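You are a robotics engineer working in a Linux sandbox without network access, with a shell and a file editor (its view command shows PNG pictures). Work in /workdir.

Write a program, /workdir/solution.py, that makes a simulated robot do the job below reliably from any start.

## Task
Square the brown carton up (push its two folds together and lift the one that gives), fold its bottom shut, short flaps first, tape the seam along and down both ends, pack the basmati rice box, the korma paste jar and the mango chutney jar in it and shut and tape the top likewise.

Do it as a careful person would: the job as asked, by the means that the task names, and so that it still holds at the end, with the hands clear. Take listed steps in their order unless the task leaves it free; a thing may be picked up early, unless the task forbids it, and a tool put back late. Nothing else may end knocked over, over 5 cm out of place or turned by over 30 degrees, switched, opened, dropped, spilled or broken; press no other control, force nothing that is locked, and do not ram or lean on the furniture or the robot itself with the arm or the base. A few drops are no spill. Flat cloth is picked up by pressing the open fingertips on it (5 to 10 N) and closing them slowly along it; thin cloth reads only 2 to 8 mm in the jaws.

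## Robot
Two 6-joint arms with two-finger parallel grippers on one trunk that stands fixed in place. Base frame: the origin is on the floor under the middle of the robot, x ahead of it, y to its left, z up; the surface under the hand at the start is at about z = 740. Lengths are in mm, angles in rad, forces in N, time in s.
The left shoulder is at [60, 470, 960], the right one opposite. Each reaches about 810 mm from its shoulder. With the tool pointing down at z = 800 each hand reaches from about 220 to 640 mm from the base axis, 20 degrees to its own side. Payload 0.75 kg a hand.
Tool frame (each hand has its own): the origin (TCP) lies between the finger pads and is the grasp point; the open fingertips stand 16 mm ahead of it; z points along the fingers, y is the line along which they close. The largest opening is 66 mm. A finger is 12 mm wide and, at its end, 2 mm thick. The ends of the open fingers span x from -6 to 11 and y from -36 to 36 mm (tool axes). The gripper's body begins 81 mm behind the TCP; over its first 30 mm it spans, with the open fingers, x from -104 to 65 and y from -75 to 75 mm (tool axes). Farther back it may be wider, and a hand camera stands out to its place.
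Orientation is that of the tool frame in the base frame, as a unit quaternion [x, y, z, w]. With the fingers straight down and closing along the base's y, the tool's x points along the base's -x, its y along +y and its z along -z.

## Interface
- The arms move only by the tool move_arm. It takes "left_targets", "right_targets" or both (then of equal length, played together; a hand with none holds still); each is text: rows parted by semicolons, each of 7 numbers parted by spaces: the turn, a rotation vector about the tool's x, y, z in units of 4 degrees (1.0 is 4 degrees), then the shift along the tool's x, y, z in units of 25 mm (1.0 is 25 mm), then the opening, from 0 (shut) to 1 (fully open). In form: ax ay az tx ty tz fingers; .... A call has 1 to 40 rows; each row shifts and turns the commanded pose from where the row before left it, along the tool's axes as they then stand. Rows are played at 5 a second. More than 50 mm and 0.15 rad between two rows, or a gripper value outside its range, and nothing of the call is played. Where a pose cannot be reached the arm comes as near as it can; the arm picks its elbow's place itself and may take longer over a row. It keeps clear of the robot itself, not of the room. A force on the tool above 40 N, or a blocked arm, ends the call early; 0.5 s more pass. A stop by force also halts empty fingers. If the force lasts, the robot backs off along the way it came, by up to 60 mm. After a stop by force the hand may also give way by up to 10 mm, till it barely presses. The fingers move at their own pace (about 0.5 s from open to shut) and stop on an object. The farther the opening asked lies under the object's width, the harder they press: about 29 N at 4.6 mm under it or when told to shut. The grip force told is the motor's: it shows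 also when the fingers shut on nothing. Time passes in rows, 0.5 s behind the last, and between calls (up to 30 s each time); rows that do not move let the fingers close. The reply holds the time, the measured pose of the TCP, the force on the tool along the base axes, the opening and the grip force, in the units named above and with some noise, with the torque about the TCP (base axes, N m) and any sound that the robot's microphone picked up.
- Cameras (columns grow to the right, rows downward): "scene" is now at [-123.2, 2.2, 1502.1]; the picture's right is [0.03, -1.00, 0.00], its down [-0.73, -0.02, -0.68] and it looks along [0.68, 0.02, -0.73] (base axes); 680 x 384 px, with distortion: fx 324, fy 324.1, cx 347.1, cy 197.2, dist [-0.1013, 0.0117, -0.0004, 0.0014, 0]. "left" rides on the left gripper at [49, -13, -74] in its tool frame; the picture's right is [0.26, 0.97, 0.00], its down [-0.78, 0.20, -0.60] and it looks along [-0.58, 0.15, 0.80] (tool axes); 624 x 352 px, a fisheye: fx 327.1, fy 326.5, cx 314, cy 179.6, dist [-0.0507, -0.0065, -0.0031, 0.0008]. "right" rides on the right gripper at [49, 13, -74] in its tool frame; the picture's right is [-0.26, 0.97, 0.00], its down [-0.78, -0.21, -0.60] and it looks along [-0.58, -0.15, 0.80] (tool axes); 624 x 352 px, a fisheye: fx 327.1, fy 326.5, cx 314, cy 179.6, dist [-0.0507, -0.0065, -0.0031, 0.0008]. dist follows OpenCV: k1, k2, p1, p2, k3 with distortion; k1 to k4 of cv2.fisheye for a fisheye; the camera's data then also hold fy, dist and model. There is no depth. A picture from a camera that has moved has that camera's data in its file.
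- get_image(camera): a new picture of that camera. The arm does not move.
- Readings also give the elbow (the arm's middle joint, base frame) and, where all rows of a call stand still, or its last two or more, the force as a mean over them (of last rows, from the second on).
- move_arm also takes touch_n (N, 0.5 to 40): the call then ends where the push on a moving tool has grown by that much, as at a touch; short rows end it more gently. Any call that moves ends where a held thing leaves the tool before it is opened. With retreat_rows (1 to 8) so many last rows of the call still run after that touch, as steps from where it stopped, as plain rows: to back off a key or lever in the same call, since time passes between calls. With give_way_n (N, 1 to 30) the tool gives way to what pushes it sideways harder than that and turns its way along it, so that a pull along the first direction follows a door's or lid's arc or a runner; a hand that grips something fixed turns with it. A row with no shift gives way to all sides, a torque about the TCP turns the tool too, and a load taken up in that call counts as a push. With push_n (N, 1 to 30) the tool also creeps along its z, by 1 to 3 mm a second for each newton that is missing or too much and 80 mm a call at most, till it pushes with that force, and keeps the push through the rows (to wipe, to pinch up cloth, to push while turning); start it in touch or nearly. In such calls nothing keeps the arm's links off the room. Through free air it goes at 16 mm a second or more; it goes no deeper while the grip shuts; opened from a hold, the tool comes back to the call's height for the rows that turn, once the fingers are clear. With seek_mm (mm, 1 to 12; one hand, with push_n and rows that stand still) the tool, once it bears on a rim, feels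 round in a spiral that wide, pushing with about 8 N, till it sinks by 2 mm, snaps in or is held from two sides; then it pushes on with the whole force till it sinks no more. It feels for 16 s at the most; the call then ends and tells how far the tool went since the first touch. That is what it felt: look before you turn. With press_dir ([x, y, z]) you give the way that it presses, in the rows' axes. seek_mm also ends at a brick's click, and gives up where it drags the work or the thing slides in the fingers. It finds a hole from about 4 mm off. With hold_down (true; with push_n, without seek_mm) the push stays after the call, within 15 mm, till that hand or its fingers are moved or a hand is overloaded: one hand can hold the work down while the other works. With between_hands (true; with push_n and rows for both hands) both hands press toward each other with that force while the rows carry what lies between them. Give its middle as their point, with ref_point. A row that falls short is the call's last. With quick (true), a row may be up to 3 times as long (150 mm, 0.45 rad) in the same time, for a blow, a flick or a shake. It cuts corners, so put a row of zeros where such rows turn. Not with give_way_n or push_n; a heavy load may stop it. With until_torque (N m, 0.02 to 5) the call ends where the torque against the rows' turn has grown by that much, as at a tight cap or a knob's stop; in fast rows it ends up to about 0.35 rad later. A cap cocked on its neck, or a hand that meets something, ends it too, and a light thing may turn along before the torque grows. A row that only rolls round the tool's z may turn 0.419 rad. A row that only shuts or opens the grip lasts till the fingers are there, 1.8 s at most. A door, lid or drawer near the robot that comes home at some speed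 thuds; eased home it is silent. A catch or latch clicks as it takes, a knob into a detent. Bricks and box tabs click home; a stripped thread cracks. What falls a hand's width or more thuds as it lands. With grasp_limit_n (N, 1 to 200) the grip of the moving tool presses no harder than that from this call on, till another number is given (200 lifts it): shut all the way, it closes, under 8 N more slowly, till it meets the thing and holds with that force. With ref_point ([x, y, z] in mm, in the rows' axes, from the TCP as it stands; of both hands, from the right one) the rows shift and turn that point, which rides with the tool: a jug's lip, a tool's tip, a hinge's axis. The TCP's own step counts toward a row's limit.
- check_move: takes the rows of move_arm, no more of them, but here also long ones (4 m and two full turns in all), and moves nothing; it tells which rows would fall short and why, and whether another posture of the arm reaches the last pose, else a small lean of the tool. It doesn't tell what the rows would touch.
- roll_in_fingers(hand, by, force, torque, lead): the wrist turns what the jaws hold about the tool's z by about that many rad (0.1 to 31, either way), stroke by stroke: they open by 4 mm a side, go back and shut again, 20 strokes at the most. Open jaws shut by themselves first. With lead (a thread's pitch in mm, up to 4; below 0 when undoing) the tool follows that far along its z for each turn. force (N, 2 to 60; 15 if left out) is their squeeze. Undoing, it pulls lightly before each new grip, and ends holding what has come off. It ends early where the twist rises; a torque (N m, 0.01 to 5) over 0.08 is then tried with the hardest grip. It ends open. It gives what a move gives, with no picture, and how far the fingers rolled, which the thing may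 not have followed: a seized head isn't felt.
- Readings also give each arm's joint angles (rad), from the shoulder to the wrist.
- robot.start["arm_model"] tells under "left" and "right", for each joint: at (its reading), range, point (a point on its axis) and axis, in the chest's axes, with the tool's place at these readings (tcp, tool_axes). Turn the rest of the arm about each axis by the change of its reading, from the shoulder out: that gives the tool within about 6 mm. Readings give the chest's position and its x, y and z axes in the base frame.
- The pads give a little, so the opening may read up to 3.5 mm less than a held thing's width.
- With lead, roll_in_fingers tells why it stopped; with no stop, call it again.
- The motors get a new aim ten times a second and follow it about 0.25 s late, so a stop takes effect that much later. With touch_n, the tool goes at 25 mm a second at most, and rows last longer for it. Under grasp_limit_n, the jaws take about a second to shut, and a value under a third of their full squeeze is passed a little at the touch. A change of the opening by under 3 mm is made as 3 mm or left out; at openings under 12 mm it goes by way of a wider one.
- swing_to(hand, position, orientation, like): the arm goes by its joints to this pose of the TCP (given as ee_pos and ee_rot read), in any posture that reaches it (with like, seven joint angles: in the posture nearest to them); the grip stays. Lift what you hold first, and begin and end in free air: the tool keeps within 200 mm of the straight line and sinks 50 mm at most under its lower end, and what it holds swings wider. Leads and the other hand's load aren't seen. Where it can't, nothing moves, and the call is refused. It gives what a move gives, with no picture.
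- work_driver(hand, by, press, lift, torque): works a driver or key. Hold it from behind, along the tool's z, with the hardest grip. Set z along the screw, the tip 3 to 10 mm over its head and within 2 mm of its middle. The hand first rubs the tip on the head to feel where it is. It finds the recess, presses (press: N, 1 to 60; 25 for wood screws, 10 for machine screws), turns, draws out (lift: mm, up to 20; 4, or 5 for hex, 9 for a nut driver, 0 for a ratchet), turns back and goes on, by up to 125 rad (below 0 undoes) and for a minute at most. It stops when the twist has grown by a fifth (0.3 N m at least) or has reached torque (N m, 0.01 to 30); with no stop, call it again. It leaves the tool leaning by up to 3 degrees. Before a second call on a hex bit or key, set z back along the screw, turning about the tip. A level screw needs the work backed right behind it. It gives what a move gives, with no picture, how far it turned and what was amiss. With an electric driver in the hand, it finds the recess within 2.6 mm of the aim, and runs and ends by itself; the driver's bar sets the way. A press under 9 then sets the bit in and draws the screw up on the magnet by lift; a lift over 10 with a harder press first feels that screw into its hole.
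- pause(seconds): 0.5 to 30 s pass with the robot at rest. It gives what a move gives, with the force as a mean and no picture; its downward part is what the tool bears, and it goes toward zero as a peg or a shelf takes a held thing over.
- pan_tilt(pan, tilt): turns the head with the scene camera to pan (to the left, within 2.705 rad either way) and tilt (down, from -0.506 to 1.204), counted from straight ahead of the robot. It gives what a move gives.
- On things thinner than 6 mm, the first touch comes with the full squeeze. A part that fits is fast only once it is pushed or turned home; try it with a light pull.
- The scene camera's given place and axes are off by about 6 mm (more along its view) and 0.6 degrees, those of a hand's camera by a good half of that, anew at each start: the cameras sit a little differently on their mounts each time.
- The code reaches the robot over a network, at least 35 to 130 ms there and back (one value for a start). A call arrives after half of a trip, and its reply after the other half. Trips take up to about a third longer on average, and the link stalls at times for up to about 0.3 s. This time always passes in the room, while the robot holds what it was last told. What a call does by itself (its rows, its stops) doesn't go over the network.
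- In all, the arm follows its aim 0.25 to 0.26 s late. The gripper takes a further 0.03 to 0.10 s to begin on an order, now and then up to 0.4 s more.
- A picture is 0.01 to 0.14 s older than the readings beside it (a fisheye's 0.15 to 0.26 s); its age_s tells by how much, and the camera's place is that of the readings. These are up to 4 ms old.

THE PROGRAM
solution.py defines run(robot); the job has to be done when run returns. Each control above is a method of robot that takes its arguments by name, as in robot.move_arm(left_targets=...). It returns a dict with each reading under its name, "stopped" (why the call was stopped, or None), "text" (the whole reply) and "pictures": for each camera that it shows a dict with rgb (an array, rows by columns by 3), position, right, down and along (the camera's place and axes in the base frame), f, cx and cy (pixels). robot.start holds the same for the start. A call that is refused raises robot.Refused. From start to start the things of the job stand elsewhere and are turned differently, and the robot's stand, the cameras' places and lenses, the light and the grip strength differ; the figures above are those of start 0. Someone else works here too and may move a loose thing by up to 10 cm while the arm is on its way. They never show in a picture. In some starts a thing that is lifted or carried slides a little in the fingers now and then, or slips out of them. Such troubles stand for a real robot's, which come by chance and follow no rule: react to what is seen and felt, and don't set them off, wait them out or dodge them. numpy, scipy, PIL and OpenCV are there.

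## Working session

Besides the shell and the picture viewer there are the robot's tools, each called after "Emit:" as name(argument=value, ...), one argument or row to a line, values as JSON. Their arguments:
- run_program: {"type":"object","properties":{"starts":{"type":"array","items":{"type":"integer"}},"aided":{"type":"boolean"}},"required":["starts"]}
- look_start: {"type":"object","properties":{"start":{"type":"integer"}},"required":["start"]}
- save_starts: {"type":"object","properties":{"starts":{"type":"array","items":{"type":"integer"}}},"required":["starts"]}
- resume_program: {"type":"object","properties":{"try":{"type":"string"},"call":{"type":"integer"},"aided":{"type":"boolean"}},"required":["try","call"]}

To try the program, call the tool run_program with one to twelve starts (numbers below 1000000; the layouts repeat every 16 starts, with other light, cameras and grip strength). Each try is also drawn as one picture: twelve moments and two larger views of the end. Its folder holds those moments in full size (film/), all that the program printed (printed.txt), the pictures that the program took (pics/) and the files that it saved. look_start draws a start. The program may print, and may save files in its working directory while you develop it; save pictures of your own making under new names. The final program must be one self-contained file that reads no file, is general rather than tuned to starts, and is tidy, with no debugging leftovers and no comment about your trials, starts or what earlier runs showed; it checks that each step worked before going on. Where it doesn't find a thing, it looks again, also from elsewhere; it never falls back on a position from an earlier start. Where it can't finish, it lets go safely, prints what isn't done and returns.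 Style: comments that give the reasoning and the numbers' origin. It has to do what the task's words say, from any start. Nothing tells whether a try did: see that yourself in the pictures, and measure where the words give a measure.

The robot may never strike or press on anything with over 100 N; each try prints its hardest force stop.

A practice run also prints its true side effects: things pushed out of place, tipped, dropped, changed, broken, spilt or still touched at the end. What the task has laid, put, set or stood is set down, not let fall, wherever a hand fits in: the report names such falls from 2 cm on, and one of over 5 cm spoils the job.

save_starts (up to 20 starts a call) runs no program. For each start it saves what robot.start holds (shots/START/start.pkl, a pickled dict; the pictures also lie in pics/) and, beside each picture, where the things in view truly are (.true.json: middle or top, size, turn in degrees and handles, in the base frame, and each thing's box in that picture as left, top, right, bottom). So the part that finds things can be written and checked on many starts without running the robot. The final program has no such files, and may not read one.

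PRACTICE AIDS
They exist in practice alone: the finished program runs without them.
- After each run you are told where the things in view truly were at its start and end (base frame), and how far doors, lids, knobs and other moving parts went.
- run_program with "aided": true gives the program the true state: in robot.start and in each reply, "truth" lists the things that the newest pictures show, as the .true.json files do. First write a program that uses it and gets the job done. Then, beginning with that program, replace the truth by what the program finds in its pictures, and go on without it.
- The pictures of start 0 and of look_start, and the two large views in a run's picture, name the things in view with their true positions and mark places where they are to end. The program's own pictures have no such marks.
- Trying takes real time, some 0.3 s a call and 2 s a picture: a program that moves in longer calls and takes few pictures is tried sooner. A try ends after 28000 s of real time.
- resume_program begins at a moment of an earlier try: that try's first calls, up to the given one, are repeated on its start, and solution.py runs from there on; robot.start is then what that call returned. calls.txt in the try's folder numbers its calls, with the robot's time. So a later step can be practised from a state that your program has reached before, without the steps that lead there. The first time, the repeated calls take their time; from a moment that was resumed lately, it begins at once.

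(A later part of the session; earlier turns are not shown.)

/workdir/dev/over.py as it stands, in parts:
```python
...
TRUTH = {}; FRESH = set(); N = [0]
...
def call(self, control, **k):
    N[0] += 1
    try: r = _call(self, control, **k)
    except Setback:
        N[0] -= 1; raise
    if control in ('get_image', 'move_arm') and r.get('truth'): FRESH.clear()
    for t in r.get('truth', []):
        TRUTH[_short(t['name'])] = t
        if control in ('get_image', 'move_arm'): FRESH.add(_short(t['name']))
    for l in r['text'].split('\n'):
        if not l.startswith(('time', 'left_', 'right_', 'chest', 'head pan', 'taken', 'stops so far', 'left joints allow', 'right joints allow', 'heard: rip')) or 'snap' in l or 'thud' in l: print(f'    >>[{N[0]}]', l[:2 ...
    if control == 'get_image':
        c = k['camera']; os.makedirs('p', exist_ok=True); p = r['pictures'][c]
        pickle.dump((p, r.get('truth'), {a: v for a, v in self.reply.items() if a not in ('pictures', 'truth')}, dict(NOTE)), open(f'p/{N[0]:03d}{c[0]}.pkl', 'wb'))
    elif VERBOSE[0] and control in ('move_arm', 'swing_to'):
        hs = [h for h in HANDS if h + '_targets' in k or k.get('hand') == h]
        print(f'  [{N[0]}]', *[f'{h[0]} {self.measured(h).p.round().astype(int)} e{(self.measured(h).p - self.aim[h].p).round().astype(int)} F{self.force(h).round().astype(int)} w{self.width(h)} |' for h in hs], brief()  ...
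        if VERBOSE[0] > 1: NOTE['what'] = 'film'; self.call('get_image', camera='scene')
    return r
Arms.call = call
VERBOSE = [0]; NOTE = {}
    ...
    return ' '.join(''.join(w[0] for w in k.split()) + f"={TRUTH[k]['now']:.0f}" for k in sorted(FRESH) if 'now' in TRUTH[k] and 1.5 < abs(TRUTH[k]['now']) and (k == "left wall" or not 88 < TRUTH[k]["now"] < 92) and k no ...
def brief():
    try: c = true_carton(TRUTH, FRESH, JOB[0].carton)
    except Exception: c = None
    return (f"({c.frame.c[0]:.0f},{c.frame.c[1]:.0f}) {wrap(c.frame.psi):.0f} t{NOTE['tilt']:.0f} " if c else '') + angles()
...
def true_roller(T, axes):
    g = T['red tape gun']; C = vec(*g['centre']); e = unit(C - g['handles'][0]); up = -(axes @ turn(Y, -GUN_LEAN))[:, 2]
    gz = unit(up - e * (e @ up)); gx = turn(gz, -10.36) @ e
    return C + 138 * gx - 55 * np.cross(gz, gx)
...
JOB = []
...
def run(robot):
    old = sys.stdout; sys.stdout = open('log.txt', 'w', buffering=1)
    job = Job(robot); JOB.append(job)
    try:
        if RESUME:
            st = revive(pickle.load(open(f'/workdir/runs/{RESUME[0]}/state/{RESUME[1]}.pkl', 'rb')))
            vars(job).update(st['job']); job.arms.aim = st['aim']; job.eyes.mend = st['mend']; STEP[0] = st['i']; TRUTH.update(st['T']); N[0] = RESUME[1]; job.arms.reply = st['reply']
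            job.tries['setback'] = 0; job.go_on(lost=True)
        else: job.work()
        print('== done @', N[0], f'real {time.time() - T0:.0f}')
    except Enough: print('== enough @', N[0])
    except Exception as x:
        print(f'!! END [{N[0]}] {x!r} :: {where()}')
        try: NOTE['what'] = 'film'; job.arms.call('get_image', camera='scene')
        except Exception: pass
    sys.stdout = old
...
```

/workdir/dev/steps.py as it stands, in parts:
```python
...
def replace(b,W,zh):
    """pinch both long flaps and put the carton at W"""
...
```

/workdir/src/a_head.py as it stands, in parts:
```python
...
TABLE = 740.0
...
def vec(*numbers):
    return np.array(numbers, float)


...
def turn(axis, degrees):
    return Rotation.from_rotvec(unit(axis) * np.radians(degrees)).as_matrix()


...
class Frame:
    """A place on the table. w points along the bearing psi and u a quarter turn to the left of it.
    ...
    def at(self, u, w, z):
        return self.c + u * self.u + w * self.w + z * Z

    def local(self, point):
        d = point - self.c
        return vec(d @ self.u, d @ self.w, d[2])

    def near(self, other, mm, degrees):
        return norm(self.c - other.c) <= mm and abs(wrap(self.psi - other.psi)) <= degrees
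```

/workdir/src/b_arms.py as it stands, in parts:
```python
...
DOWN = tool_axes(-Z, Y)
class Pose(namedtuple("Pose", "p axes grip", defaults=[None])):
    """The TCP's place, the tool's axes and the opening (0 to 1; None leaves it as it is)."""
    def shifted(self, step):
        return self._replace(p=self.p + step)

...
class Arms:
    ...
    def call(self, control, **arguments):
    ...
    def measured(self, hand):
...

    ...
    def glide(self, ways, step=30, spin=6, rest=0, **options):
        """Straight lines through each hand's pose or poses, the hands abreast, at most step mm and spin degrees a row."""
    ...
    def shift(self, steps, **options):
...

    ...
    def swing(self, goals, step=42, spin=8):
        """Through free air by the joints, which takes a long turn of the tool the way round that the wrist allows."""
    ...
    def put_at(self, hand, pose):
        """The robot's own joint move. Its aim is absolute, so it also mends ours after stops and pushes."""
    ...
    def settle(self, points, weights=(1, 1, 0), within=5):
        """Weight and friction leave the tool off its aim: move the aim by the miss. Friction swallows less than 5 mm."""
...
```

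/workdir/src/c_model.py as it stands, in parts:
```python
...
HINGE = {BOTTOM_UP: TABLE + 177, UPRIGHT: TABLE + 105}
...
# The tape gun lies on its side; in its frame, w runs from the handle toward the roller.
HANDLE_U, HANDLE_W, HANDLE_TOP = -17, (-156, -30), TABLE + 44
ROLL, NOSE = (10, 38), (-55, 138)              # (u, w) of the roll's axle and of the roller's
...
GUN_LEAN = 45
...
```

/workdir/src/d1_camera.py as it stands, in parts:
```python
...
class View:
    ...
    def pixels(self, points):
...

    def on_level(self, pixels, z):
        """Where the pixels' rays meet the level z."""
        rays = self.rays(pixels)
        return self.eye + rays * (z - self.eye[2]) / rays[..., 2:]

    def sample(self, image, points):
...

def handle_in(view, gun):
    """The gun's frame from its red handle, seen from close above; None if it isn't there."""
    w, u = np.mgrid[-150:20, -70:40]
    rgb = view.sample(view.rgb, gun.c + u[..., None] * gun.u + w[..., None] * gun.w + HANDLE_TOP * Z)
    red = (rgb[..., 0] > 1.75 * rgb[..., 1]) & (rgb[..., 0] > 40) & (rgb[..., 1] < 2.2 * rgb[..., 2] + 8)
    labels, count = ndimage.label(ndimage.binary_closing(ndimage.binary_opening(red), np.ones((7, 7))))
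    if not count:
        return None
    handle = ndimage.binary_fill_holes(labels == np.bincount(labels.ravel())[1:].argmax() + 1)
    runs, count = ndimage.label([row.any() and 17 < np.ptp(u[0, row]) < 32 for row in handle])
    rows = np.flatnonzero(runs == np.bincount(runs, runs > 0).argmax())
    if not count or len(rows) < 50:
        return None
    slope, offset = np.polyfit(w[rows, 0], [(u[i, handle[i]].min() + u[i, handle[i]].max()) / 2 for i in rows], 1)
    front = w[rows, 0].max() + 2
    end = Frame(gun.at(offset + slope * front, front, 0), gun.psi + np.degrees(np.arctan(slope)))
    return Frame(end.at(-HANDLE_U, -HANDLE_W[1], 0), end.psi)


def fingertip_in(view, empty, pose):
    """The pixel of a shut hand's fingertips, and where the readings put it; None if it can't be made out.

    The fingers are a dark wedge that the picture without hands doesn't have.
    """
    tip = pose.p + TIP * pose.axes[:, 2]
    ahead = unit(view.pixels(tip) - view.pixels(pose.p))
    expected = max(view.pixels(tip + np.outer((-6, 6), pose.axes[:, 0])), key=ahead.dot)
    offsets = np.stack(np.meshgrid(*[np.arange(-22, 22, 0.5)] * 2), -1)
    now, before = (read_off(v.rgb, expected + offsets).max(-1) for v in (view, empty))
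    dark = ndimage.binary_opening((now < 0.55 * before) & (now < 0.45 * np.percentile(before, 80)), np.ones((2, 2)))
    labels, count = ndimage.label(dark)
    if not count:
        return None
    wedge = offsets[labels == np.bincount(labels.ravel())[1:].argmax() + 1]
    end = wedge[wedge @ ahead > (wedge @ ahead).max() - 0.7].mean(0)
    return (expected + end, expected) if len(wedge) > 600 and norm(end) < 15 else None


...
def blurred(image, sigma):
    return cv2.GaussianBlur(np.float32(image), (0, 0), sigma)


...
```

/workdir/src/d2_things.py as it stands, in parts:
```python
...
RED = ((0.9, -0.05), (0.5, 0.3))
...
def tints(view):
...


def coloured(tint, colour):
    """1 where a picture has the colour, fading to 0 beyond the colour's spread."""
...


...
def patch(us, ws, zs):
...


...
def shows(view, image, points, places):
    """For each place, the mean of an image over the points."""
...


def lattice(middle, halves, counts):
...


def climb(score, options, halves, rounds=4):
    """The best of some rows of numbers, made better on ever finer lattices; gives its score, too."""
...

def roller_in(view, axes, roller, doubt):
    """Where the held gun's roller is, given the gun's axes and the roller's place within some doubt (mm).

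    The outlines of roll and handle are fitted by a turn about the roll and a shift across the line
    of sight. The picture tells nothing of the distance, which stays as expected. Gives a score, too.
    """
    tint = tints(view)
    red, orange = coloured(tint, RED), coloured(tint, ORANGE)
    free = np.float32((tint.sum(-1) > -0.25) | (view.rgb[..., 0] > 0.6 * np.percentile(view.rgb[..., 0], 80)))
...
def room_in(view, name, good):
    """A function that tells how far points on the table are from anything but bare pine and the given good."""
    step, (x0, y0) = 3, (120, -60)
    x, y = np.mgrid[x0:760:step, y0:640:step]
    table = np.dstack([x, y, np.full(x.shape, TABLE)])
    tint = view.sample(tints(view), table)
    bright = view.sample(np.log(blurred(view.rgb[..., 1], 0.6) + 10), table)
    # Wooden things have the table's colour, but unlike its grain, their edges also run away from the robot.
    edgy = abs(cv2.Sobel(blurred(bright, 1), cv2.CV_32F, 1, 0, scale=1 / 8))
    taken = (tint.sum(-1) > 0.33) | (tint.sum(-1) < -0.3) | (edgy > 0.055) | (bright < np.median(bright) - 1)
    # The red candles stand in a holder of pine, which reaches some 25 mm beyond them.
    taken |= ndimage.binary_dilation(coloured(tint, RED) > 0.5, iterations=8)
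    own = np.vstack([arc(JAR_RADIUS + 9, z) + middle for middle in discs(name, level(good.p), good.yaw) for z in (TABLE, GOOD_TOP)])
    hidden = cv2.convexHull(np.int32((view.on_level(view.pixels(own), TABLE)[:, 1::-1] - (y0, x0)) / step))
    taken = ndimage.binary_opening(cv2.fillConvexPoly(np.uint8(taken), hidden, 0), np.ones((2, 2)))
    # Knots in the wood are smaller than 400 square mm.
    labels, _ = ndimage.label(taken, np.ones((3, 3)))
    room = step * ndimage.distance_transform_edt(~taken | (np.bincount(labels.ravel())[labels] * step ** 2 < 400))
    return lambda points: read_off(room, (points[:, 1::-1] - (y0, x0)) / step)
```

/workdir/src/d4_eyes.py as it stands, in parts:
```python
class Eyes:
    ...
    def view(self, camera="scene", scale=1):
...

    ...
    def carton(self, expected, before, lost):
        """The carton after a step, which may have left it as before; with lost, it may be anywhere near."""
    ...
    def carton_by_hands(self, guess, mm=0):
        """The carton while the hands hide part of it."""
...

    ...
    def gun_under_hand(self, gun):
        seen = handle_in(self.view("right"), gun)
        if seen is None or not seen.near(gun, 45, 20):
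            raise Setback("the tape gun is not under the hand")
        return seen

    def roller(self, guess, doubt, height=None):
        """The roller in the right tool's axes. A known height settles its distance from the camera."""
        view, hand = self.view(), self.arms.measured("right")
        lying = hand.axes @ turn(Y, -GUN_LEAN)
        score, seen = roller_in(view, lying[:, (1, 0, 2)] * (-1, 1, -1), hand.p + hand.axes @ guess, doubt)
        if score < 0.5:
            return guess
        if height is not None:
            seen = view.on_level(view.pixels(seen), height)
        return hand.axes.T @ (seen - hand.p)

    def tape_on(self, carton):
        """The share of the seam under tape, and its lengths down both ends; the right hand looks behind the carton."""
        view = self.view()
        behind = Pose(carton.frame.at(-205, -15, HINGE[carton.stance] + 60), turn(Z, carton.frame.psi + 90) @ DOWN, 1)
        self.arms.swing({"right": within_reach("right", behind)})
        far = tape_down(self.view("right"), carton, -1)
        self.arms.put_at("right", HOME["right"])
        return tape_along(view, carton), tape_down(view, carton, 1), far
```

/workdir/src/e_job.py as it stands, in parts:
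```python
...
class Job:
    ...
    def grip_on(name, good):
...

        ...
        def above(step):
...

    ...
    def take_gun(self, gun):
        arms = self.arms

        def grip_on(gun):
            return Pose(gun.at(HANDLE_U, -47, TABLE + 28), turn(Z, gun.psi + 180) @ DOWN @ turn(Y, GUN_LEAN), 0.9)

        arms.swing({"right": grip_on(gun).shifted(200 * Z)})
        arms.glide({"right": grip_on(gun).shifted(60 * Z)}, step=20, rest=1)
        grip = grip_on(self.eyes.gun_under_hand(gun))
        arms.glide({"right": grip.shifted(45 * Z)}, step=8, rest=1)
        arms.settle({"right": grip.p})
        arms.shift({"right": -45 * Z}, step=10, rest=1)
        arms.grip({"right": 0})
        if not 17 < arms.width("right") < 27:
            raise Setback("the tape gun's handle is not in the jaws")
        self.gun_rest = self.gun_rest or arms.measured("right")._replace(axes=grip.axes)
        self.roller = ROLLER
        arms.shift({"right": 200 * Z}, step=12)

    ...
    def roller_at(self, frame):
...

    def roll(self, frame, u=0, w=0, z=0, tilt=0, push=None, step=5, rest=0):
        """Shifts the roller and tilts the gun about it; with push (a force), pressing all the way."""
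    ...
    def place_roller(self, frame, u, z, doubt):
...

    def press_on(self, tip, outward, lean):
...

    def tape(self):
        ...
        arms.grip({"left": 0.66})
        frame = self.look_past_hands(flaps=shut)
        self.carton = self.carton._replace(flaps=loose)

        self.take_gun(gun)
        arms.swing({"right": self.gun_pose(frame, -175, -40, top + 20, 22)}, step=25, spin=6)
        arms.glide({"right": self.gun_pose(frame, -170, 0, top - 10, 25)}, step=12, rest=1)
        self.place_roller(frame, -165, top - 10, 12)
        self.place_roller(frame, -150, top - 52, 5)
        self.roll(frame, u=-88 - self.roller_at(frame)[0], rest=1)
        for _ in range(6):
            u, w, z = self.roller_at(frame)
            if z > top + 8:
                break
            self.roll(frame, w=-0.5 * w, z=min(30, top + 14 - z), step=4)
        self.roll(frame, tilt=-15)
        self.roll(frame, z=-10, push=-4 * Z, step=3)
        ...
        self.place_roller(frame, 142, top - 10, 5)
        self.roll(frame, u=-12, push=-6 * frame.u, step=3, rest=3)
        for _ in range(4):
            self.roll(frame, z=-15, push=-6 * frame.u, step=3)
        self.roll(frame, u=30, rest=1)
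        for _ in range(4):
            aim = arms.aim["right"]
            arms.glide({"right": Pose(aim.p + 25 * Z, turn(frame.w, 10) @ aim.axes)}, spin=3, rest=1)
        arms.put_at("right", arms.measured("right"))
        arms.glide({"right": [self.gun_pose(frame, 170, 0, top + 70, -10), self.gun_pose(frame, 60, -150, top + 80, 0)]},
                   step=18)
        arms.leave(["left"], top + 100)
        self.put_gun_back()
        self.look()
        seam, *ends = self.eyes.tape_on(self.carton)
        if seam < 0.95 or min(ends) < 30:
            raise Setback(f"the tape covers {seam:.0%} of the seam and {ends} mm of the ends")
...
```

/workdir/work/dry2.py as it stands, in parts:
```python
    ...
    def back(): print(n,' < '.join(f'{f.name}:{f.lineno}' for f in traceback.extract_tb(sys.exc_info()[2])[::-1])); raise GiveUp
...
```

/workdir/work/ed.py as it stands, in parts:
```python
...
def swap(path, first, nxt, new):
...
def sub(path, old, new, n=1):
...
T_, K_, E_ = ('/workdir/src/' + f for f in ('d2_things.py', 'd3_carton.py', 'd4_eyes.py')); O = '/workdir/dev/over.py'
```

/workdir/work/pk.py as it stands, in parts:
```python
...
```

```bash
cd /workdir && python3 - <<'EOF'
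exec(open('/workdir/work/ed.py').read())
sub(O,'''brief() if control == 'move_arm' else '')
        if VERBOSE[0] > 1: NOTE['what'] = 'film'; self.call('get_image', camera='scene')
''','''(gun_brief(self, r) if JOB[0].gun_rest else brief()) if control == 'move_arm' else '')
        if VERBOSE[0] > 1:
            NOTE.clear(); NOTE['what'] = 'film'; self.call('get_image', camera='scene')
            if JOB[0].gun_rest: print('        ', gun_brief(self, r))
            for c in ('right', 'left')[:VERBOSE[0] - 2]: self.call('get_image', camera=c)
''')
sub(O,'''def brief():''','''def gun_brief(a, r):
    j = JOB[0]; f = j.carton.frame; top = vec(0, 0, HINGE.get(j.carton.stance, 0) + 2); m = a.measured('right')
    return f'est {(j.roller_at(f) - top).round().astype(int)}' + (f' true {(f.local(true_roller(TRUTH, m.axes)) - top).round().astype(int)}' if 'red tape gun' in FRESH else '') + (' RIP' if 'rip' in r['text'].replace('grip', '') else '')
def brief():''')
# hand-camera fit of the gun
swap(D,'def handle_in(view, gun):','def fingertip_in','')
sub(T_,'''def roller_in(view''','''def handle_in(view, gun):
    """The gun's frame from the outline of its red handle, seen from close above. Gives a score of up to 1, too."""
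    red = blurred(coloured(tints(view), RED), 1.5)
    front = HANDLE_W[1]
    inner, outer = (np.vstack([patch(HANDLE_U + vec(-1, 1) * (HANDLE_HALF + more), np.linspace(front - 80, front - 6, 12), HANDLE_TOP - 3),
                               patch(HANDLE_U + np.linspace(-6, 6, 12), front + more, HANDLE_TOP - 3)]) for more in (-1.5, 1.5))
    fit, (x, y, psi, _) = climb(lambda places: shows(view, red, inner, places) - shows(view, red, outer, places),
                                lattice((*gun.c[:2], gun.psi, 0), (44, 44, 16, 0), (22, 22, 8, 0)), (2, 2, 2, 6))
    return fit, Frame((x, y), psi)


def roller_in(view''')
sub(C,'HANDLE_U, HANDLE_W, HANDLE_TOP = -17, (-156, -30), TABLE + 44','HANDLE_U, HANDLE_W, HANDLE_HALF, HANDLE_TOP = -17, (-156, -30), 11, TABLE + 44')
sub(E_,'''        seen = handle_in(self.view("right"), gun)
        if seen is None or not seen.near(gun, 45, 20):''','''        score, seen = handle_in(self.view("right"), gun)
        if score < 0.7:''')
swap(J,'''        def grip_on(gun):
            return Pose(gun.at(HANDLE_U, -47''','''        arms.grip({"right": 0})
        if not 17''','''        def grip_on(gun):
            return Pose(gun.at(HANDLE_U, -50, TABLE + 28), turn(Z, gun.psi + 180) @ DOWN @ turn(Y, GUN_LEAN), 0.9)

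        arms.swing({"right": grip_on(gun).shifted(200 * Z)})
        arms.glide({"right": grip_on(gun).shifted(60 * Z)}, step=20, rest=1)
        gun = self.eyes.gun_under_hand(gun)
        grip = grip_on(gun)
        # One fingertip ends only 13 mm from the roll, so the hand comes down farther back.
        arms.glide({"right": grip.shifted(45 * Z - 16 * gun.w)}, step=8, rest=1)
        arms.settle({"right": grip.p - 16 * gun.w})
        low = arms.aim["right"].shifted(-45 * Z)
        arms.glide({"right": [low, low.shifted(16 * gun.w)]}, step=10, rest=1)
''')
EOF
grep -h '^== [0-9]* tape' runs/111_start3{3,5,8,9}/log.txt; ./bld from=111_start35@120 last=7 loud=tape:4
```

```text
== 12 tape @218 t=398 real 664
== 13 tape @298 t=564 real 1022
== 14 tape @317 t=602 real 1081
== 22 tape @506 t=1042 real 1928
== 23 tape @600 t=1229 real 2402
== 7 tape @119 t=224 real 374
== 8 tape @213 t=405 real 779
== 9 tape @266 t=507 real 1026
== 10 tape @319 t=611 real 1271
== 8 tape @137 t=260 real 456
== 9 tape @173 t=333 real 615
== 10 tape @209 t=406 real 774
== 11 tape @292 t=562 real 1124
== 10 tape @171 t=317 real 527
== 11 tape @251 t=475 real 857
== 12 tape @314 t=601 real 1127
```

Emit:
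resume_program(
  try="111_start35",
  call=120,
  aided=true,
)

```text
start 35: the program ran to its end; ended at 224 s after 1 calls; force stops 0; side effects: none; picture: runs/112_start35/film.png
truly, at the start (base frame, mm): brown carton middle [445.0, -55.0, 742.0], turned -90.0 degrees; basmati rice box middle [561.0, 149.0, 773.0], turned 129.0 degrees; brown carton inside top [400.0, -55.0, 818.0], turned -90.0 degrees; korma paste jar middle [395.0, 218.0, 773.0], turned 142.0 degrees; mango chutney jar middle [500.0, 273.0, 773.0], turned -144.0 degrees; lid middle [395.0, 218.0, 802.0], turned 142.0 degrees; lid middle [500.0, 273.0, 802.0], turned -144.0 degrees; brown carton front bottom flap middle [356.0, -55.0, 742.0], turned to 0.0 degrees (shut 90.0, open 0.0); brown carton left bottom flap middle [360.0, -20.0, 748.0], turned to 0.0 degrees (shut 90.0, open 0.0); brown carton back bottom flap middle [356.0, -205.0, 751.0], turned to 0.0 degrees (shut 90.0, open 0.0); gold star middle [445.0, 395.0, 777.0], turned -90.0 degrees; brown carton left wall middle [445.0, -20.0, 748.0], turned to 2.0 degrees (shut 90.0, open 0.0); brown carton back wall middle [445.0, -205.0, 751.0], turned to 178.0 degrees (shut 90.0, open 0.0); wooden bead middle [380.0, 456.0, 752.0], turned 90.0 degrees; red candle middle [532.0, 423.0, 773.0], turned 90.0 degrees; brown carton left top flap middle [530.0, -20.0, 748.0], turned to 0.0 degrees (shut 90.0, open 0.0)
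truly, at the end (base frame, mm): brown carton middle [310.0, -107.0, 866.0], turned -25.0 degrees; basmati rice box middle [299.0, 243.0, 773.0], turned 92.0 degrees; brown carton inside top [343.0, -37.0, 911.0], turned -25.0 degrees; korma paste jar middle [389.0, 235.0, 773.0], turned 157.0 degrees; mango chutney jar middle [500.0, 273.0, 773.0], turned -144.0 degrees; wooden bead middle [380.0, 456.0, 752.0], turned 90.0 degrees; wooden bead middle [380.0, 518.0, 752.0], turned 90.0 degrees; gold star middle [445.0, 395.0, 777.0], turned -90.0 degrees; wooden bead middle [380.0, 580.0, 752.0], turned 90.0 degrees; wooden bead middle [442.0, 487.0, 752.0], turned 90.0 degrees; red tape gun middle [454.0, -471.0, 769.0], turned 10.0 degrees; wooden bead middle [442.0, 549.0, 752.0], turned 90.0 degrees; lid middle [389.0, 235.0, 802.0], turned 157.0 degrees; white candle middle [532.0, 468.0, 773.0], turned 90.0 degrees; white candle middle [532.0, 513.0, 773.0], turned 90.0 degrees; red candle middle [532.0, 423.0, 773.0], turned 90.0 degrees
truly, parts that move: brown carton front bottom flap turns from 90 (shut) to 0 (open) degrees: 0 at the start, -2.3 to 90.3 on the way, 48.7 at the end; brown carton left bottom flap turns from 90 (shut) to 0 (open) degrees: 0 at the start, 0 to 151.4 on the way, 87.4 at the end; brown carton back bottom flap turns from 90 (shut) to 0 (open) degrees: 0 at the start, -2.7 to 90.3 on the way, 48.3 at the end; brown carton left wall turns from 90 (shut) to 0 (open) degrees: 2 at the start, 2 to 135 on the way, 90.7 at the end; brown carton back wall turns from 90 (shut) to 0 (open) degrees: 178 at the start, 45 to 178 on the way, 89.3 at the end; brown carton left top flap turns from 90 (shut) to 0 (open) degrees: 0 at the start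, -0.9 to 0 on the way, -0.9 at the end; brown carton back top flap turns from 90 (shut) to 0 (open) degrees: 0 at the start, -2.6 to 3.8 on the way, 0.1 at the end; brown carton front top flap turns from 90 (shut) to 0 (open) degrees: 0 at the start, -1.4 to 10.3 on the way, 1.9 at the end
```

```bash
cd /workdir && ./bld from=111_start35@119 last=7 loud=tape:4
```

```text
(no output)
```

Emit:
resume_program(
  try="111_start35",
  call=119,
  aided=true,
)

```text
start 35: the program ran to its end; ended at 226 s after 2 calls; force stops 0; side effects: none; picture: runs/113_start35/film.png
truly, at the start (base frame, mm): brown carton middle [445.0, -55.0, 742.0], turned -90.0 degrees; basmati rice box middle [561.0, 149.0, 773.0], turned 129.0 degrees; brown carton inside top [400.0, -55.0, 818.0], turned -90.0 degrees; korma paste jar middle [395.0, 218.0, 773.0], turned 142.0 degrees; mango chutney jar middle [500.0, 273.0, 773.0], turned -144.0 degrees; lid middle [395.0, 218.0, 802.0], turned 142.0 degrees; lid middle [500.0, 273.0, 802.0], turned -144.0 degrees; brown carton front bottom flap middle [356.0, -55.0, 742.0], turned to 0.0 degrees (shut 90.0, open 0.0); brown carton left bottom flap middle [360.0, -20.0, 748.0], turned to 0.0 degrees (shut 90.0, open 0.0); brown carton back bottom flap middle [356.0, -205.0, 751.0], turned to 0.0 degrees (shut 90.0, open 0.0); gold star middle [445.0, 395.0, 777.0], turned -90.0 degrees; brown carton left wall middle [445.0, -20.0, 748.0], turned to 2.0 degrees (shut 90.0, open 0.0); brown carton back wall middle [445.0, -205.0, 751.0], turned to 178.0 degrees (shut 90.0, open 0.0); wooden bead middle [380.0, 456.0, 752.0], turned 90.0 degrees; red candle middle [532.0, 423.0, 773.0], turned 90.0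 degrees; brown carton left top flap middle [530.0, -20.0, 748.0], turned to 0.0 degrees (shut 90.0, open 0.0)
truly, at the end (base frame, mm): brown carton middle [310.0, -107.0, 866.0], turned -25.0 degrees; basmati rice box middle [299.0, 243.0, 773.0], turned 92.0 degrees; brown carton inside top [343.0, -37.0, 911.0], turned -25.0 degrees; korma paste jar middle [389.0, 235.0, 773.0], turned 157.0 degrees; mango chutney jar middle [500.0, 273.0, 773.0], turned -144.0 degrees; wooden bead middle [380.0, 456.0, 752.0], turned 90.0 degrees; wooden bead middle [380.0, 518.0, 752.0], turned 90.0 degrees; gold star middle [445.0, 395.0, 777.0], turned -90.0 degrees; wooden bead middle [380.0, 580.0, 752.0], turned 90.0 degrees; wooden bead middle [442.0, 487.0, 752.0], turned 90.0 degrees; red tape gun middle [454.0, -471.0, 769.0], turned 10.0 degrees; wooden bead middle [442.0, 549.0, 752.0], turned 90.0 degrees; lid middle [389.0, 235.0, 802.0], turned 157.0 degrees; white candle middle [532.0, 468.0, 773.0], turned 90.0 degrees; white candle middle [532.0, 513.0, 773.0], turned 90.0 degrees; red candle middle [532.0, 423.0, 773.0], turned 90.0 degrees
truly, parts that move: brown carton front bottom flap turns from 90 (shut) to 0 (open) degrees: 0 at the start, -2.3 to 90.3 on the way, 48.7 at the end; brown carton left bottom flap turns from 90 (shut) to 0 (open) degrees: 0 at the start, 0 to 151.4 on the way, 87.4 at the end; brown carton back bottom flap turns from 90 (shut) to 0 (open) degrees: 0 at the start, -2.7 to 90.3 on the way, 48.3 at the end; brown carton left wall turns from 90 (shut) to 0 (open) degrees: 2 at the start, 2 to 135 on the way, 90.7 at the end; brown carton back wall turns from 90 (shut) to 0 (open) degrees: 178 at the start, 45 to 178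 on the way, 89.3 at the end; brown carton left top flap turns from 90 (shut) to 0 (open) degrees: 0 at the start, -0.9 to 0 on the way, -0.9 at the end; brown carton back top flap turns from 90 (shut) to 0 (open) degrees: 0 at the start, -2.6 to 3.8 on the way, 0.1 at the end; brown carton front top flap turns from 90 (shut) to 0 (open) degrees: 0 at the start, -1.4 to 10.3 on the way, 1.9 at the end
```

```bash
cd /workdir && cat runs/113_start35/log.txt | cut -c1-250
```

```text
-- @119
      carton score 951.17
   [120] carton 1.8s: bottom up [342.  -35.9] psi 63.4 sh 90 flaps [90 90 48 48  0  0  0  0] | err [0.2 1. ] -1.6 true  sh 91 [87 88 49 48 -1 -1  2  0] tilt 0
== 7 tape @119 t=224 real 365
!! END [120] KeyError('tape') :: count:1118 < count:1922
```

```bash
cd /workdir && sed -i "s/job.tries\['setback'\] = 0; job.go_on/job.tries = Counter(job.tries); job.tries['setback'] = 0; job.go_on/" dev/over.py && ./bld from=111_start35@119 last=7 loud=tape:4
```

```text
(no output)
```

Emit:
resume_program(
  try="111_start35",
  call=119,
  aided=true,
)

```text
start 35: the program ran to its end; ended at 359 s after 213 calls; force stops 0; side effects: none; picture: runs/114_start35/film.png
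truly, at the start (base frame, mm): brown carton middle [445.0, -55.0, 742.0], turned -90.0 degrees; basmati rice box middle [561.0, 149.0, 773.0], turned 129.0 degrees; brown carton inside top [400.0, -55.0, 818.0], turned -90.0 degrees; korma paste jar middle [395.0, 218.0, 773.0], turned 142.0 degrees; mango chutney jar middle [500.0, 273.0, 773.0], turned -144.0 degrees; lid middle [395.0, 218.0, 802.0], turned 142.0 degrees; lid middle [500.0, 273.0, 802.0], turned -144.0 degrees; brown carton front bottom flap middle [356.0, -55.0, 742.0], turned to 0.0 degrees (shut 90.0, open 0.0); brown carton left bottom flap middle [360.0, -20.0, 748.0], turned to 0.0 degrees (shut 90.0, open 0.0); brown carton back bottom flap middle [356.0, -205.0, 751.0], turned to 0.0 degrees (shut 90.0, open 0.0); gold star middle [445.0, 395.0, 777.0], turned -90.0 degrees; brown carton left wall middle [445.0, -20.0, 748.0], turned to 2.0 degrees (shut 90.0, open 0.0); brown carton back wall middle [445.0, -205.0, 751.0], turned to 178.0 degrees (shut 90.0, open 0.0); wooden bead middle [380.0, 456.0, 752.0], turned 90.0 degrees; red candle middle [532.0, 423.0, 773.0], turned 90.0 degrees; brown carton left top flap middle [530.0, -20.0, 748.0], turned to 0.0 degrees (shut 90.0, open 0.0)
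truly, at the end (base frame, mm): brown carton middle [293.0, -110.0, 866.0], turned -29.0 degrees; basmati rice box middle [299.0, 243.0, 773.0], turned 92.0 degrees; korma paste jar middle [389.0, 235.0, 773.0], turned 157.0 degrees; mango chutney jar middle [500.0, 273.0, 773.0], turned -144.0 degrees; wooden bead middle [380.0, 456.0, 752.0], turned 90.0 degrees; wooden bead middle [380.0, 518.0, 752.0], turned 90.0 degrees; gold star middle [445.0, 395.0, 777.0], turned -90.0 degrees; wooden bead middle [380.0, 580.0, 752.0], turned 90.0 degrees; wooden bead middle [442.0, 487.0, 752.0], turned 90.0 degrees; red tape gun middle [466.0, -470.0, 769.0], turned 13.0 degrees; wooden bead middle [442.0, 549.0, 752.0], turned 90.0 degrees; lid middle [389.0, 235.0, 802.0], turned 157.0 degrees; white candle middle [532.0, 468.0, 773.0], turned 90.0 degrees; white candle middle [532.0, 513.0, 773.0], turned 90.0 degrees; red candle middle [532.0, 423.0, 773.0], turned 90.0 degrees; lid middle [500.0, 273.0, 802.0], turned -144.0 degrees
truly, parts that move: brown carton front bottom flap turns from 90 (shut) to 0 (open) degrees: 0 at the start, 0 to 90.3 on the way, 53.3 at the end; brown carton left bottom flap turns from 90 (shut) to 0 (open) degrees: 0 at the start, 0 to 90 on the way, 89.6 at the end; brown carton back bottom flap turns from 90 (shut) to 0 (open) degrees: 0 at the start, 0 to 90.3 on the way, 53.3 at the end; brown carton left wall turns from 90 (shut) to 0 (open) degrees: 2 at the start, 2 to 90.7 on the way, 87.4 at the end; brown carton back wall turns from 90 (shut) to 0 (open) degrees: 178 at the start, 89.3 to 178 on the way, 92.6 at the end; brown carton left top flap turns from 90 (shut) to 0 (open) degrees: 0 at the start, -0.9 to 0 on the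 way, -0.8 at the end; brown carton right bottom flap turns from 90 (shut) to 0 (open) degrees: 87.5 at the start, 87.5 to 90 on the way, 89.6 at the end; brown carton right wall turns from 90 (shut) to 0 (open) degrees: 90.7 at the start, 87.4 to 90.7 on the way, 87.4 at the end
```

```bash
cd /workdir && grep -v score runs/114_start35/log.txt | sed 's/\[ \+/[/g; s/  \+/ /g' | awk '/^ \[[0-9]*\] [lr] /{l=$0; sub(/\| est.*/,"",l); next} /^ est/{print l "|" $0; next} /roller|>>|!!|tape_on|under/{print}' | sed -n 1,62p | cut -c1-150
```

```text
 [182] gun_under_hand 0.2s: [477.5 -478.7] 8 err [23.5 -7.7] -2
 [199] r [429 -500 951] e[-6 1 -17] F[2 1 -11] w21.9 | est [-478 -248 11] true [-468 -242 15]
 [203] r [546 -250 1071] e[1 -4 -15] F[-13 -3 -8] w21.9 | est [-175 -47 6] true [-180 -56 -5]
 [207] r [567 -218 1034] e[-2 -4 -16] F[-14 -3 -6] w21.9 | est [-169 -10 -25] true [-172 -20 -38]
 [211] roller 0.1s: [177.7 48.9 -1.3] guess [176. 42. 12.] at [-161.9 -23.3 895.6] true [-174. -18.5 880.1]
 [212] r [585 -199 1048] e[1 -3 -16] F[-18 -5 -8] w21.9 | est [-167 4 -9] true [-178 10 -24]
 [216] roller 0.1s: [181.9 49.2 -2.4] guess [177.7 48.9 -1.3] at [-165. 2.7 906. ] true [-178. 9.6 894.7]
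 [217] roller 0.1s: [181.2 49.9 -2.2] guess [181.9 49.2 -2.4] at [-164.6 3. 907. ] true [-178. 9.6 894.7]
 [218] r [573 -194 993] e[3 -4 -31] F[20 5 -4] w21.9 | est [-149 -3 -66] true [-161 2 -77]
 [222] roller 0.1s: [185.5 46.8 -1.8] guess [181.2 49.9 -2.2] at [-150.2 -3.2 848.2] true [-161. 1.8 841.8]
 [223] r [574 -191 1008] e[2 -4 -35] F[4 1 -10] w21.9 | est [-149 1 -55] true [-161 6 -62]
 [227] r [532 -170 1015] e[12 -15 -28] F[18 2 -4] w21.9 | est [-108 -2 -53] true [-122 4 -59]
 [231] r [532 -169 1038] e[11 -14 -35] F[7 -1 -10] w22.0 | est [-106 -2 -29] true [-123 2 -38]
 [235] r [533 -165 1071] e[12 -12 -32] F[2 -1 -10] w22.0 | est [-106 2 4] true [-123 8 -5]
 [239] r [532 -164 1082] e[12 -10 -32] F[5 0 -8] w22.0 | est [-102 3 16] true [-118 8 8]
 [243] r [491 -130 1112] e[6 1 -27] F[16 8 1] w21.9 | est [-89 6 21] true [-105 17 22]
 [247] r [490 -131 1104] e[5 0 -26] F[13 6 6] w21.9 | est [-88 10 13] true [-98 17 17]
 [251] r [498 -147 1103] e[-2 -1 7] F[2 2 -2] w21.9 | est [-106 0 10] true [-117 6 14]
 [255] r [470 -139 1064] e[24 -25 -31] F[19 3 -1] w23.2 | est [-89 -9 -33] true [-120 -1 -34] RIP
 >>[259] stopped in row 15 (right hand): the arm was blocked; the commanded pose is now the measured one
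 [259] r [446 -124 1044] e[61 -46 -12] F[3 0 0] w24.4 | est [-80 -1 -59] true [-113 7 -57] RIP
!! [262] stopped in row 15 (right hand): the arm was blocked; the commanded pose is now the measured one :: play:267 < glide:281 < roll:1625 < along:1
 [264] r [444 -118 1125] e[-2 6 -15] F[-1 -1 -10] w22.0 | est [-70 -2 23] true [-80 3 27]
 >>[268] heard: snap
 [268] r [424 -492 954] e[-8 10 -12] F[10 -2 -6] w21.9 | est [-479 -240 29] true [-463 -233 25]
 [272] r [421 -489 792] e[-11 12 -4] F[0 0 3] w21.9 | est [-476 -241 -130] true [-449 -224 -139]
 [276] r [429 -500 791] e[-13 14 -5] F[-6 2 0] w21.9 | est [-489 -245 -131] true [-460 -227 -143]
 [280] r [431 -500 777] e[-11 13 -3] F[-5 1 4] w21.9 | est [-490 -244 -144] true [-461 -226 -149]
 [284] r [431 -500 773] e[-11 13 -3] F[-5 2 4] w21.9 | est [-491 -244 -149] true [-462 -226 -151]
 [288] r [431 -500 770] e[-11 13 -2] F[-4 0 4] w21.9 | est [-490 -245 -151] true [-462 -226 -150]
 [292] r [432 -501 765] e[-11 12 -2] F[-5 0 5] w21.9 | est [-491 -245 -156] true [-462 -226 -151]
 [296] r [432 -501 763] e[-10 12 -1] F[-6 0 9] w21.9 | est [-492 -245 -157] true [-462 -225 -152]
 [300] r [435 -501 762] e[-7 12 3] F[-9 0 16] w21.9 | est [-495 -244 -155] true [-465 -225 -151]
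 [304] r [436 -499 761] e[-6 14 2] F[-5 2 12] w52.4 | est [-494 -240 -156] true [-468 -224 -151]
```

```bash
cd /workdir && P=runs/114_start35/p; python3 work/pk.py /tmp/a.png 0.8 3 $P/213s.pkl $P/214r.pkl $P/215l.pkl $P/228s.pkl $P/229r.pkl $P/230l.pkl $P/248s.pkl $P/249r.pkl $P/250l.pkl
```

```text
(no output)
```

View /tmp/a.png

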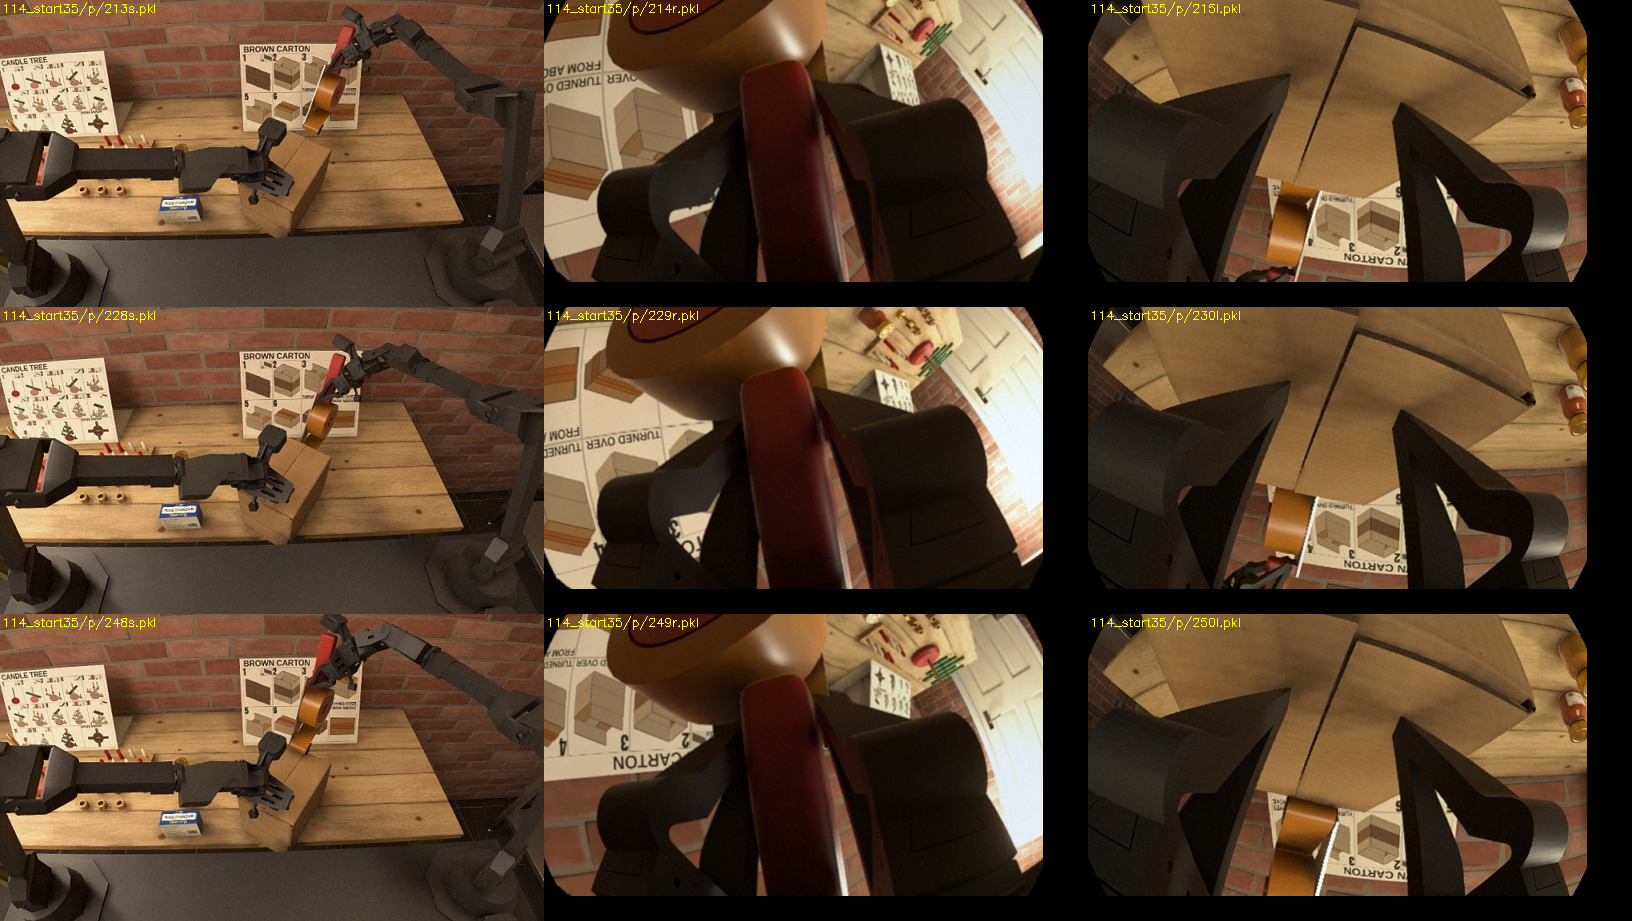

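```bash
cd /workdir && python3 - <<'EOF'
exec(open('/workdir/work/ed.py').read())
sub(D,'''    def on_level(self, pixels, z):
        """Where the pixels' rays meet the level z."""
        rays = self.rays(pixels)
        return self.eye + rays * (z - self.eye[2]) / rays[..., 2:]
''','''    def onto(self, points, origin, normal):
        """The points, moved along their lines of sight into a plane."""
        rays = points - self.eye
        return self.eye + rays * ((origin - self.eye) @ normal / (rays @ normal))[..., None]
''')
sub(T_,'view.on_level(view.pixels(own), TABLE)','view.onto(own, TABLE * Z, Z)')
swap(E_,'    def roller(self, guess, doubt, height=None):','    def tape_on','''    def roller(self, guess, doubt, plane=None):
        """The roller in the right tool's axes. A plane in which it must lie settles its distance from the camera."""
        view, hand = self.view(), self.arms.measured("right")
        lying, expected = hand.axes @ turn(Y, -GUN_LEAN), hand.p + hand.axes @ guess
        if plane:
            expected = view.onto(expected, *plane)
        score, seen = roller_in(view, lying[:, (1, 0, 2)] * (-1, 1, -1), expected, doubt)
        if score < 0.5:
            seen = expected
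        return hand.axes.T @ ((view.onto(seen, *plane) if plane else seen) - hand.p)

''')
swap(J,'''        self.place_roller(frame, -150, top - 52, 5)''','''        arms.put_at("right", arms.measured("right"))''','''        self.place_roller(frame, -152, top - 56, 5)
        self.roll(frame, u=-116 - self.roller_at(frame)[0])
        self.roll(frame, push=5 * frame.u, rest=5)
        self.roller = self.eyes.roller(self.roller, 6, (frame.at(-123, 0, 0), frame.u))
        for z in (top - 30, top - 6):
            _, w, now = self.roller_at(frame)
            self.roll(frame, w=-0.5 * w, z=z - now, push=5 * frame.u, step=4)
        for _ in range(4):
            _, w, z = self.roller_at(frame)
            if z > top + 8:
                break
            self.roll(frame, w=-0.5 * w, z=top + 16 - z, step=4)
        self.roll(frame, u=max(0, -88 - self.roller_at(frame)[0]), tilt=-15)

        def touch_down(doubt):
            self.roll(frame, z=-6, push=-4 * Z, step=3, rest=4)
            self.roller = self.eyes.roller(self.roller, doubt, ((top + 14) * Z, Z))

        def along(*stops):
            for stop in stops:
                u, w, _ = self.roller_at(frame)
                self.roll(frame, u=stop - u, w=-0.7 * w, push=-3.5 * Z, step=6)

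        touch_down(6)
        along(-104, -45, 15)
        arms.shift({"left": 45 * Z}, step=12)
        self.press_on(frame.at(45, 52, top + 35), frame.w, 45)
        arms.shift({"left": -42 * Z}, step=8, rest=1)
        frame = self.eyes.carton_by_hands(self.expected).frame
        for _ in range(2):
            self.roll(frame, tilt=-33, push=-3.5 * Z)
            self.roller = self.eyes.roller(self.roller, 8, ((top + 14) * Z, Z))
            along(max(15, self.roller_at(frame)[0]) + 20)
        along(112)
        self.roll(frame, u=16, z=-8, step=3)
        self.roll(frame, z=-12, push=-5 * frame.u, step=3, rest=2)
        for _ in range(3):
            _, w, z = self.roller_at(frame)
            self.roll(frame, w=-0.5 * w, z=max(-24, top - 62 - z), push=-5 * frame.u, step=4)
        self.roll(frame, u=30, rest=1)
        for _ in range(4):
            aim = arms.aim["right"]
            arms.glide({"right": Pose(aim.p + 25 * Z, turn(frame.w, 10) @ aim.axes)}, spin=3, rest=1)
''')
EOF
cat > tl <<'EOF'
#!/bin/bash
# tl run_start [first last]: the taping, line by line
grep -v score runs/$1/log.txt | sed 's/\[ \+/[/g; s/  \+/ /g' | awk '/^ \[[0-9]*\] r .*est/{if(l)print l; l=$0; next} /^ est/{sub(/\| est.*/,"",l); print l "|" $0; l=""; next} /roller|>>|!!|tape_on|under|^==/{if(l)print l; l=""; print}' | sed -n "${2:-1},${3:-200}p" | cut -c1-${W:-150}
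EOF
chmod +x tl; ./bld from=111_start35@119 last=7 loud=tape:2 patience=0
```

```text
(no output)
```

Emit:
resume_program(
  try="111_start35",
  call=119,
  aided=true,
)

```text
start 35: the program ran to its end; ended at 350 s after 109 calls; force stops 0; side effects: kit carton back bottom is still touched; kit gun is still touched; picture: runs/115_start35/film.png
truly, at the start (base frame, mm): brown carton middle [445.0, -55.0, 742.0], turned -90.0 degrees; basmati rice box middle [561.0, 149.0, 773.0], turned 129.0 degrees; brown carton inside top [400.0, -55.0, 818.0], turned -90.0 degrees; korma paste jar middle [395.0, 218.0, 773.0], turned 142.0 degrees; mango chutney jar middle [500.0, 273.0, 773.0], turned -144.0 degrees; lid middle [395.0, 218.0, 802.0], turned 142.0 degrees; lid middle [500.0, 273.0, 802.0], turned -144.0 degrees; brown carton front bottom flap middle [356.0, -55.0, 742.0], turned to 0.0 degrees (shut 90.0, open 0.0); brown carton left bottom flap middle [360.0, -20.0, 748.0], turned to 0.0 degrees (shut 90.0, open 0.0); brown carton back bottom flap middle [356.0, -205.0, 751.0], turned to 0.0 degrees (shut 90.0, open 0.0); gold star middle [445.0, 395.0, 777.0], turned -90.0 degrees; brown carton left wall middle [445.0, -20.0, 748.0], turned to 2.0 degrees (shut 90.0, open 0.0); brown carton back wall middle [445.0, -205.0, 751.0], turned to 178.0 degrees (shut 90.0, open 0.0); wooden bead middle [380.0, 456.0, 752.0], turned 90.0 degrees; red candle middle [532.0, 423.0, 773.0], turned 90.0 degrees; brown carton left top flap middle [530.0, -20.0, 748.0], turned to 0.0 degrees (shut 90.0, open 0.0)
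truly, at the end (base frame, mm): brown carton middle [294.0, -112.0, 866.0], turned -33.0 degrees; basmati rice box middle [299.0, 243.0, 773.0], turned 92.0 degrees; brown carton inside top [335.0, -47.0, 911.0], turned -33.0 degrees; korma paste jar middle [389.0, 235.0, 773.0], turned 157.0 degrees; mango chutney jar middle [500.0, 273.0, 773.0], turned -144.0 degrees; brown carton back bottom flap middle [361.0, -18.0, 917.0], turned to 90.3 degrees (shut 90.0, open 0.0); red tape gun middle [159.0, 59.0, 999.0], turned -30.0 degrees; brown carton left bottom flap middle [275.0, -10.0, 913.0], turned to 90.0 degrees (shut 90.0, open 0.0); brown carton back wall middle [382.0, 14.0, 866.0], turned to 92.6 degrees (shut 90.0, open 0.0); brown carton front bottom flap middle [314.0, -80.0, 917.0], turned to 90.3 degrees (shut 90.0, open 0.0); brown carton left wall middle [244.0, 12.0, 866.0], turned to 87.4 degrees (shut 90.0, open 0.0); brown carton back top flap middle [381.0, 13.0, 778.0], turned to 1.6 degrees (shut 90.0, open 0.0); brown carton left top flap middle [243.0, 12.0, 782.0], turned to -0.8 degrees (shut 90.0, open 0.0); brown carton front top flap middle [294.0, -111.0, 778.0], turned to 0.8 degrees (shut 90.0, open 0.0); lid middle [389.0, 235.0, 802.0], turned 157.0 degrees; lid middle [500.0, 273.0, 802.0], turned -144.0 degrees
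truly, parts that move: brown carton front bottom flap turns from 90 (shut) to 0 (open) degrees: 0 at the start, 0 to 90.3 on the way, 90.3 at the end; brown carton left bottom flap turns from 90 (shut) to 0 (open) degrees: 0 at the start, 0 to 90 on the way, 90 at the end; brown carton back bottom flap turns from 90 (shut) to 0 (open) degrees: 0 at the start, 0 to 90.3 on the way, 90.3 at the end; brown carton left wall turns from 90 (shut) to 0 (open) degrees: 2 at the start, 2 to 90.7 on the way, 87.4 at the end; brown carton back wall turns from 90 (shut) to 0 (open) degrees: 178 at the start, 89.3 to 178 on the way, 92.6 at the end; brown carton left top flap turns from 90 (shut) to 0 (open) degrees: 0 at the start, -0.9 to 0 on the way, -0.8 at the end; brown carton right bottom flap turns from 90 (shut) to 0 (open) degrees: 87.5 at the start, 87.5 to 90 on the way, 90 at the end; brown carton right wall turns from 90 (shut) to 0 (open) degrees: 90.7 at the start, 87.4 to 90.7 on the way, 87.4 at the end
```

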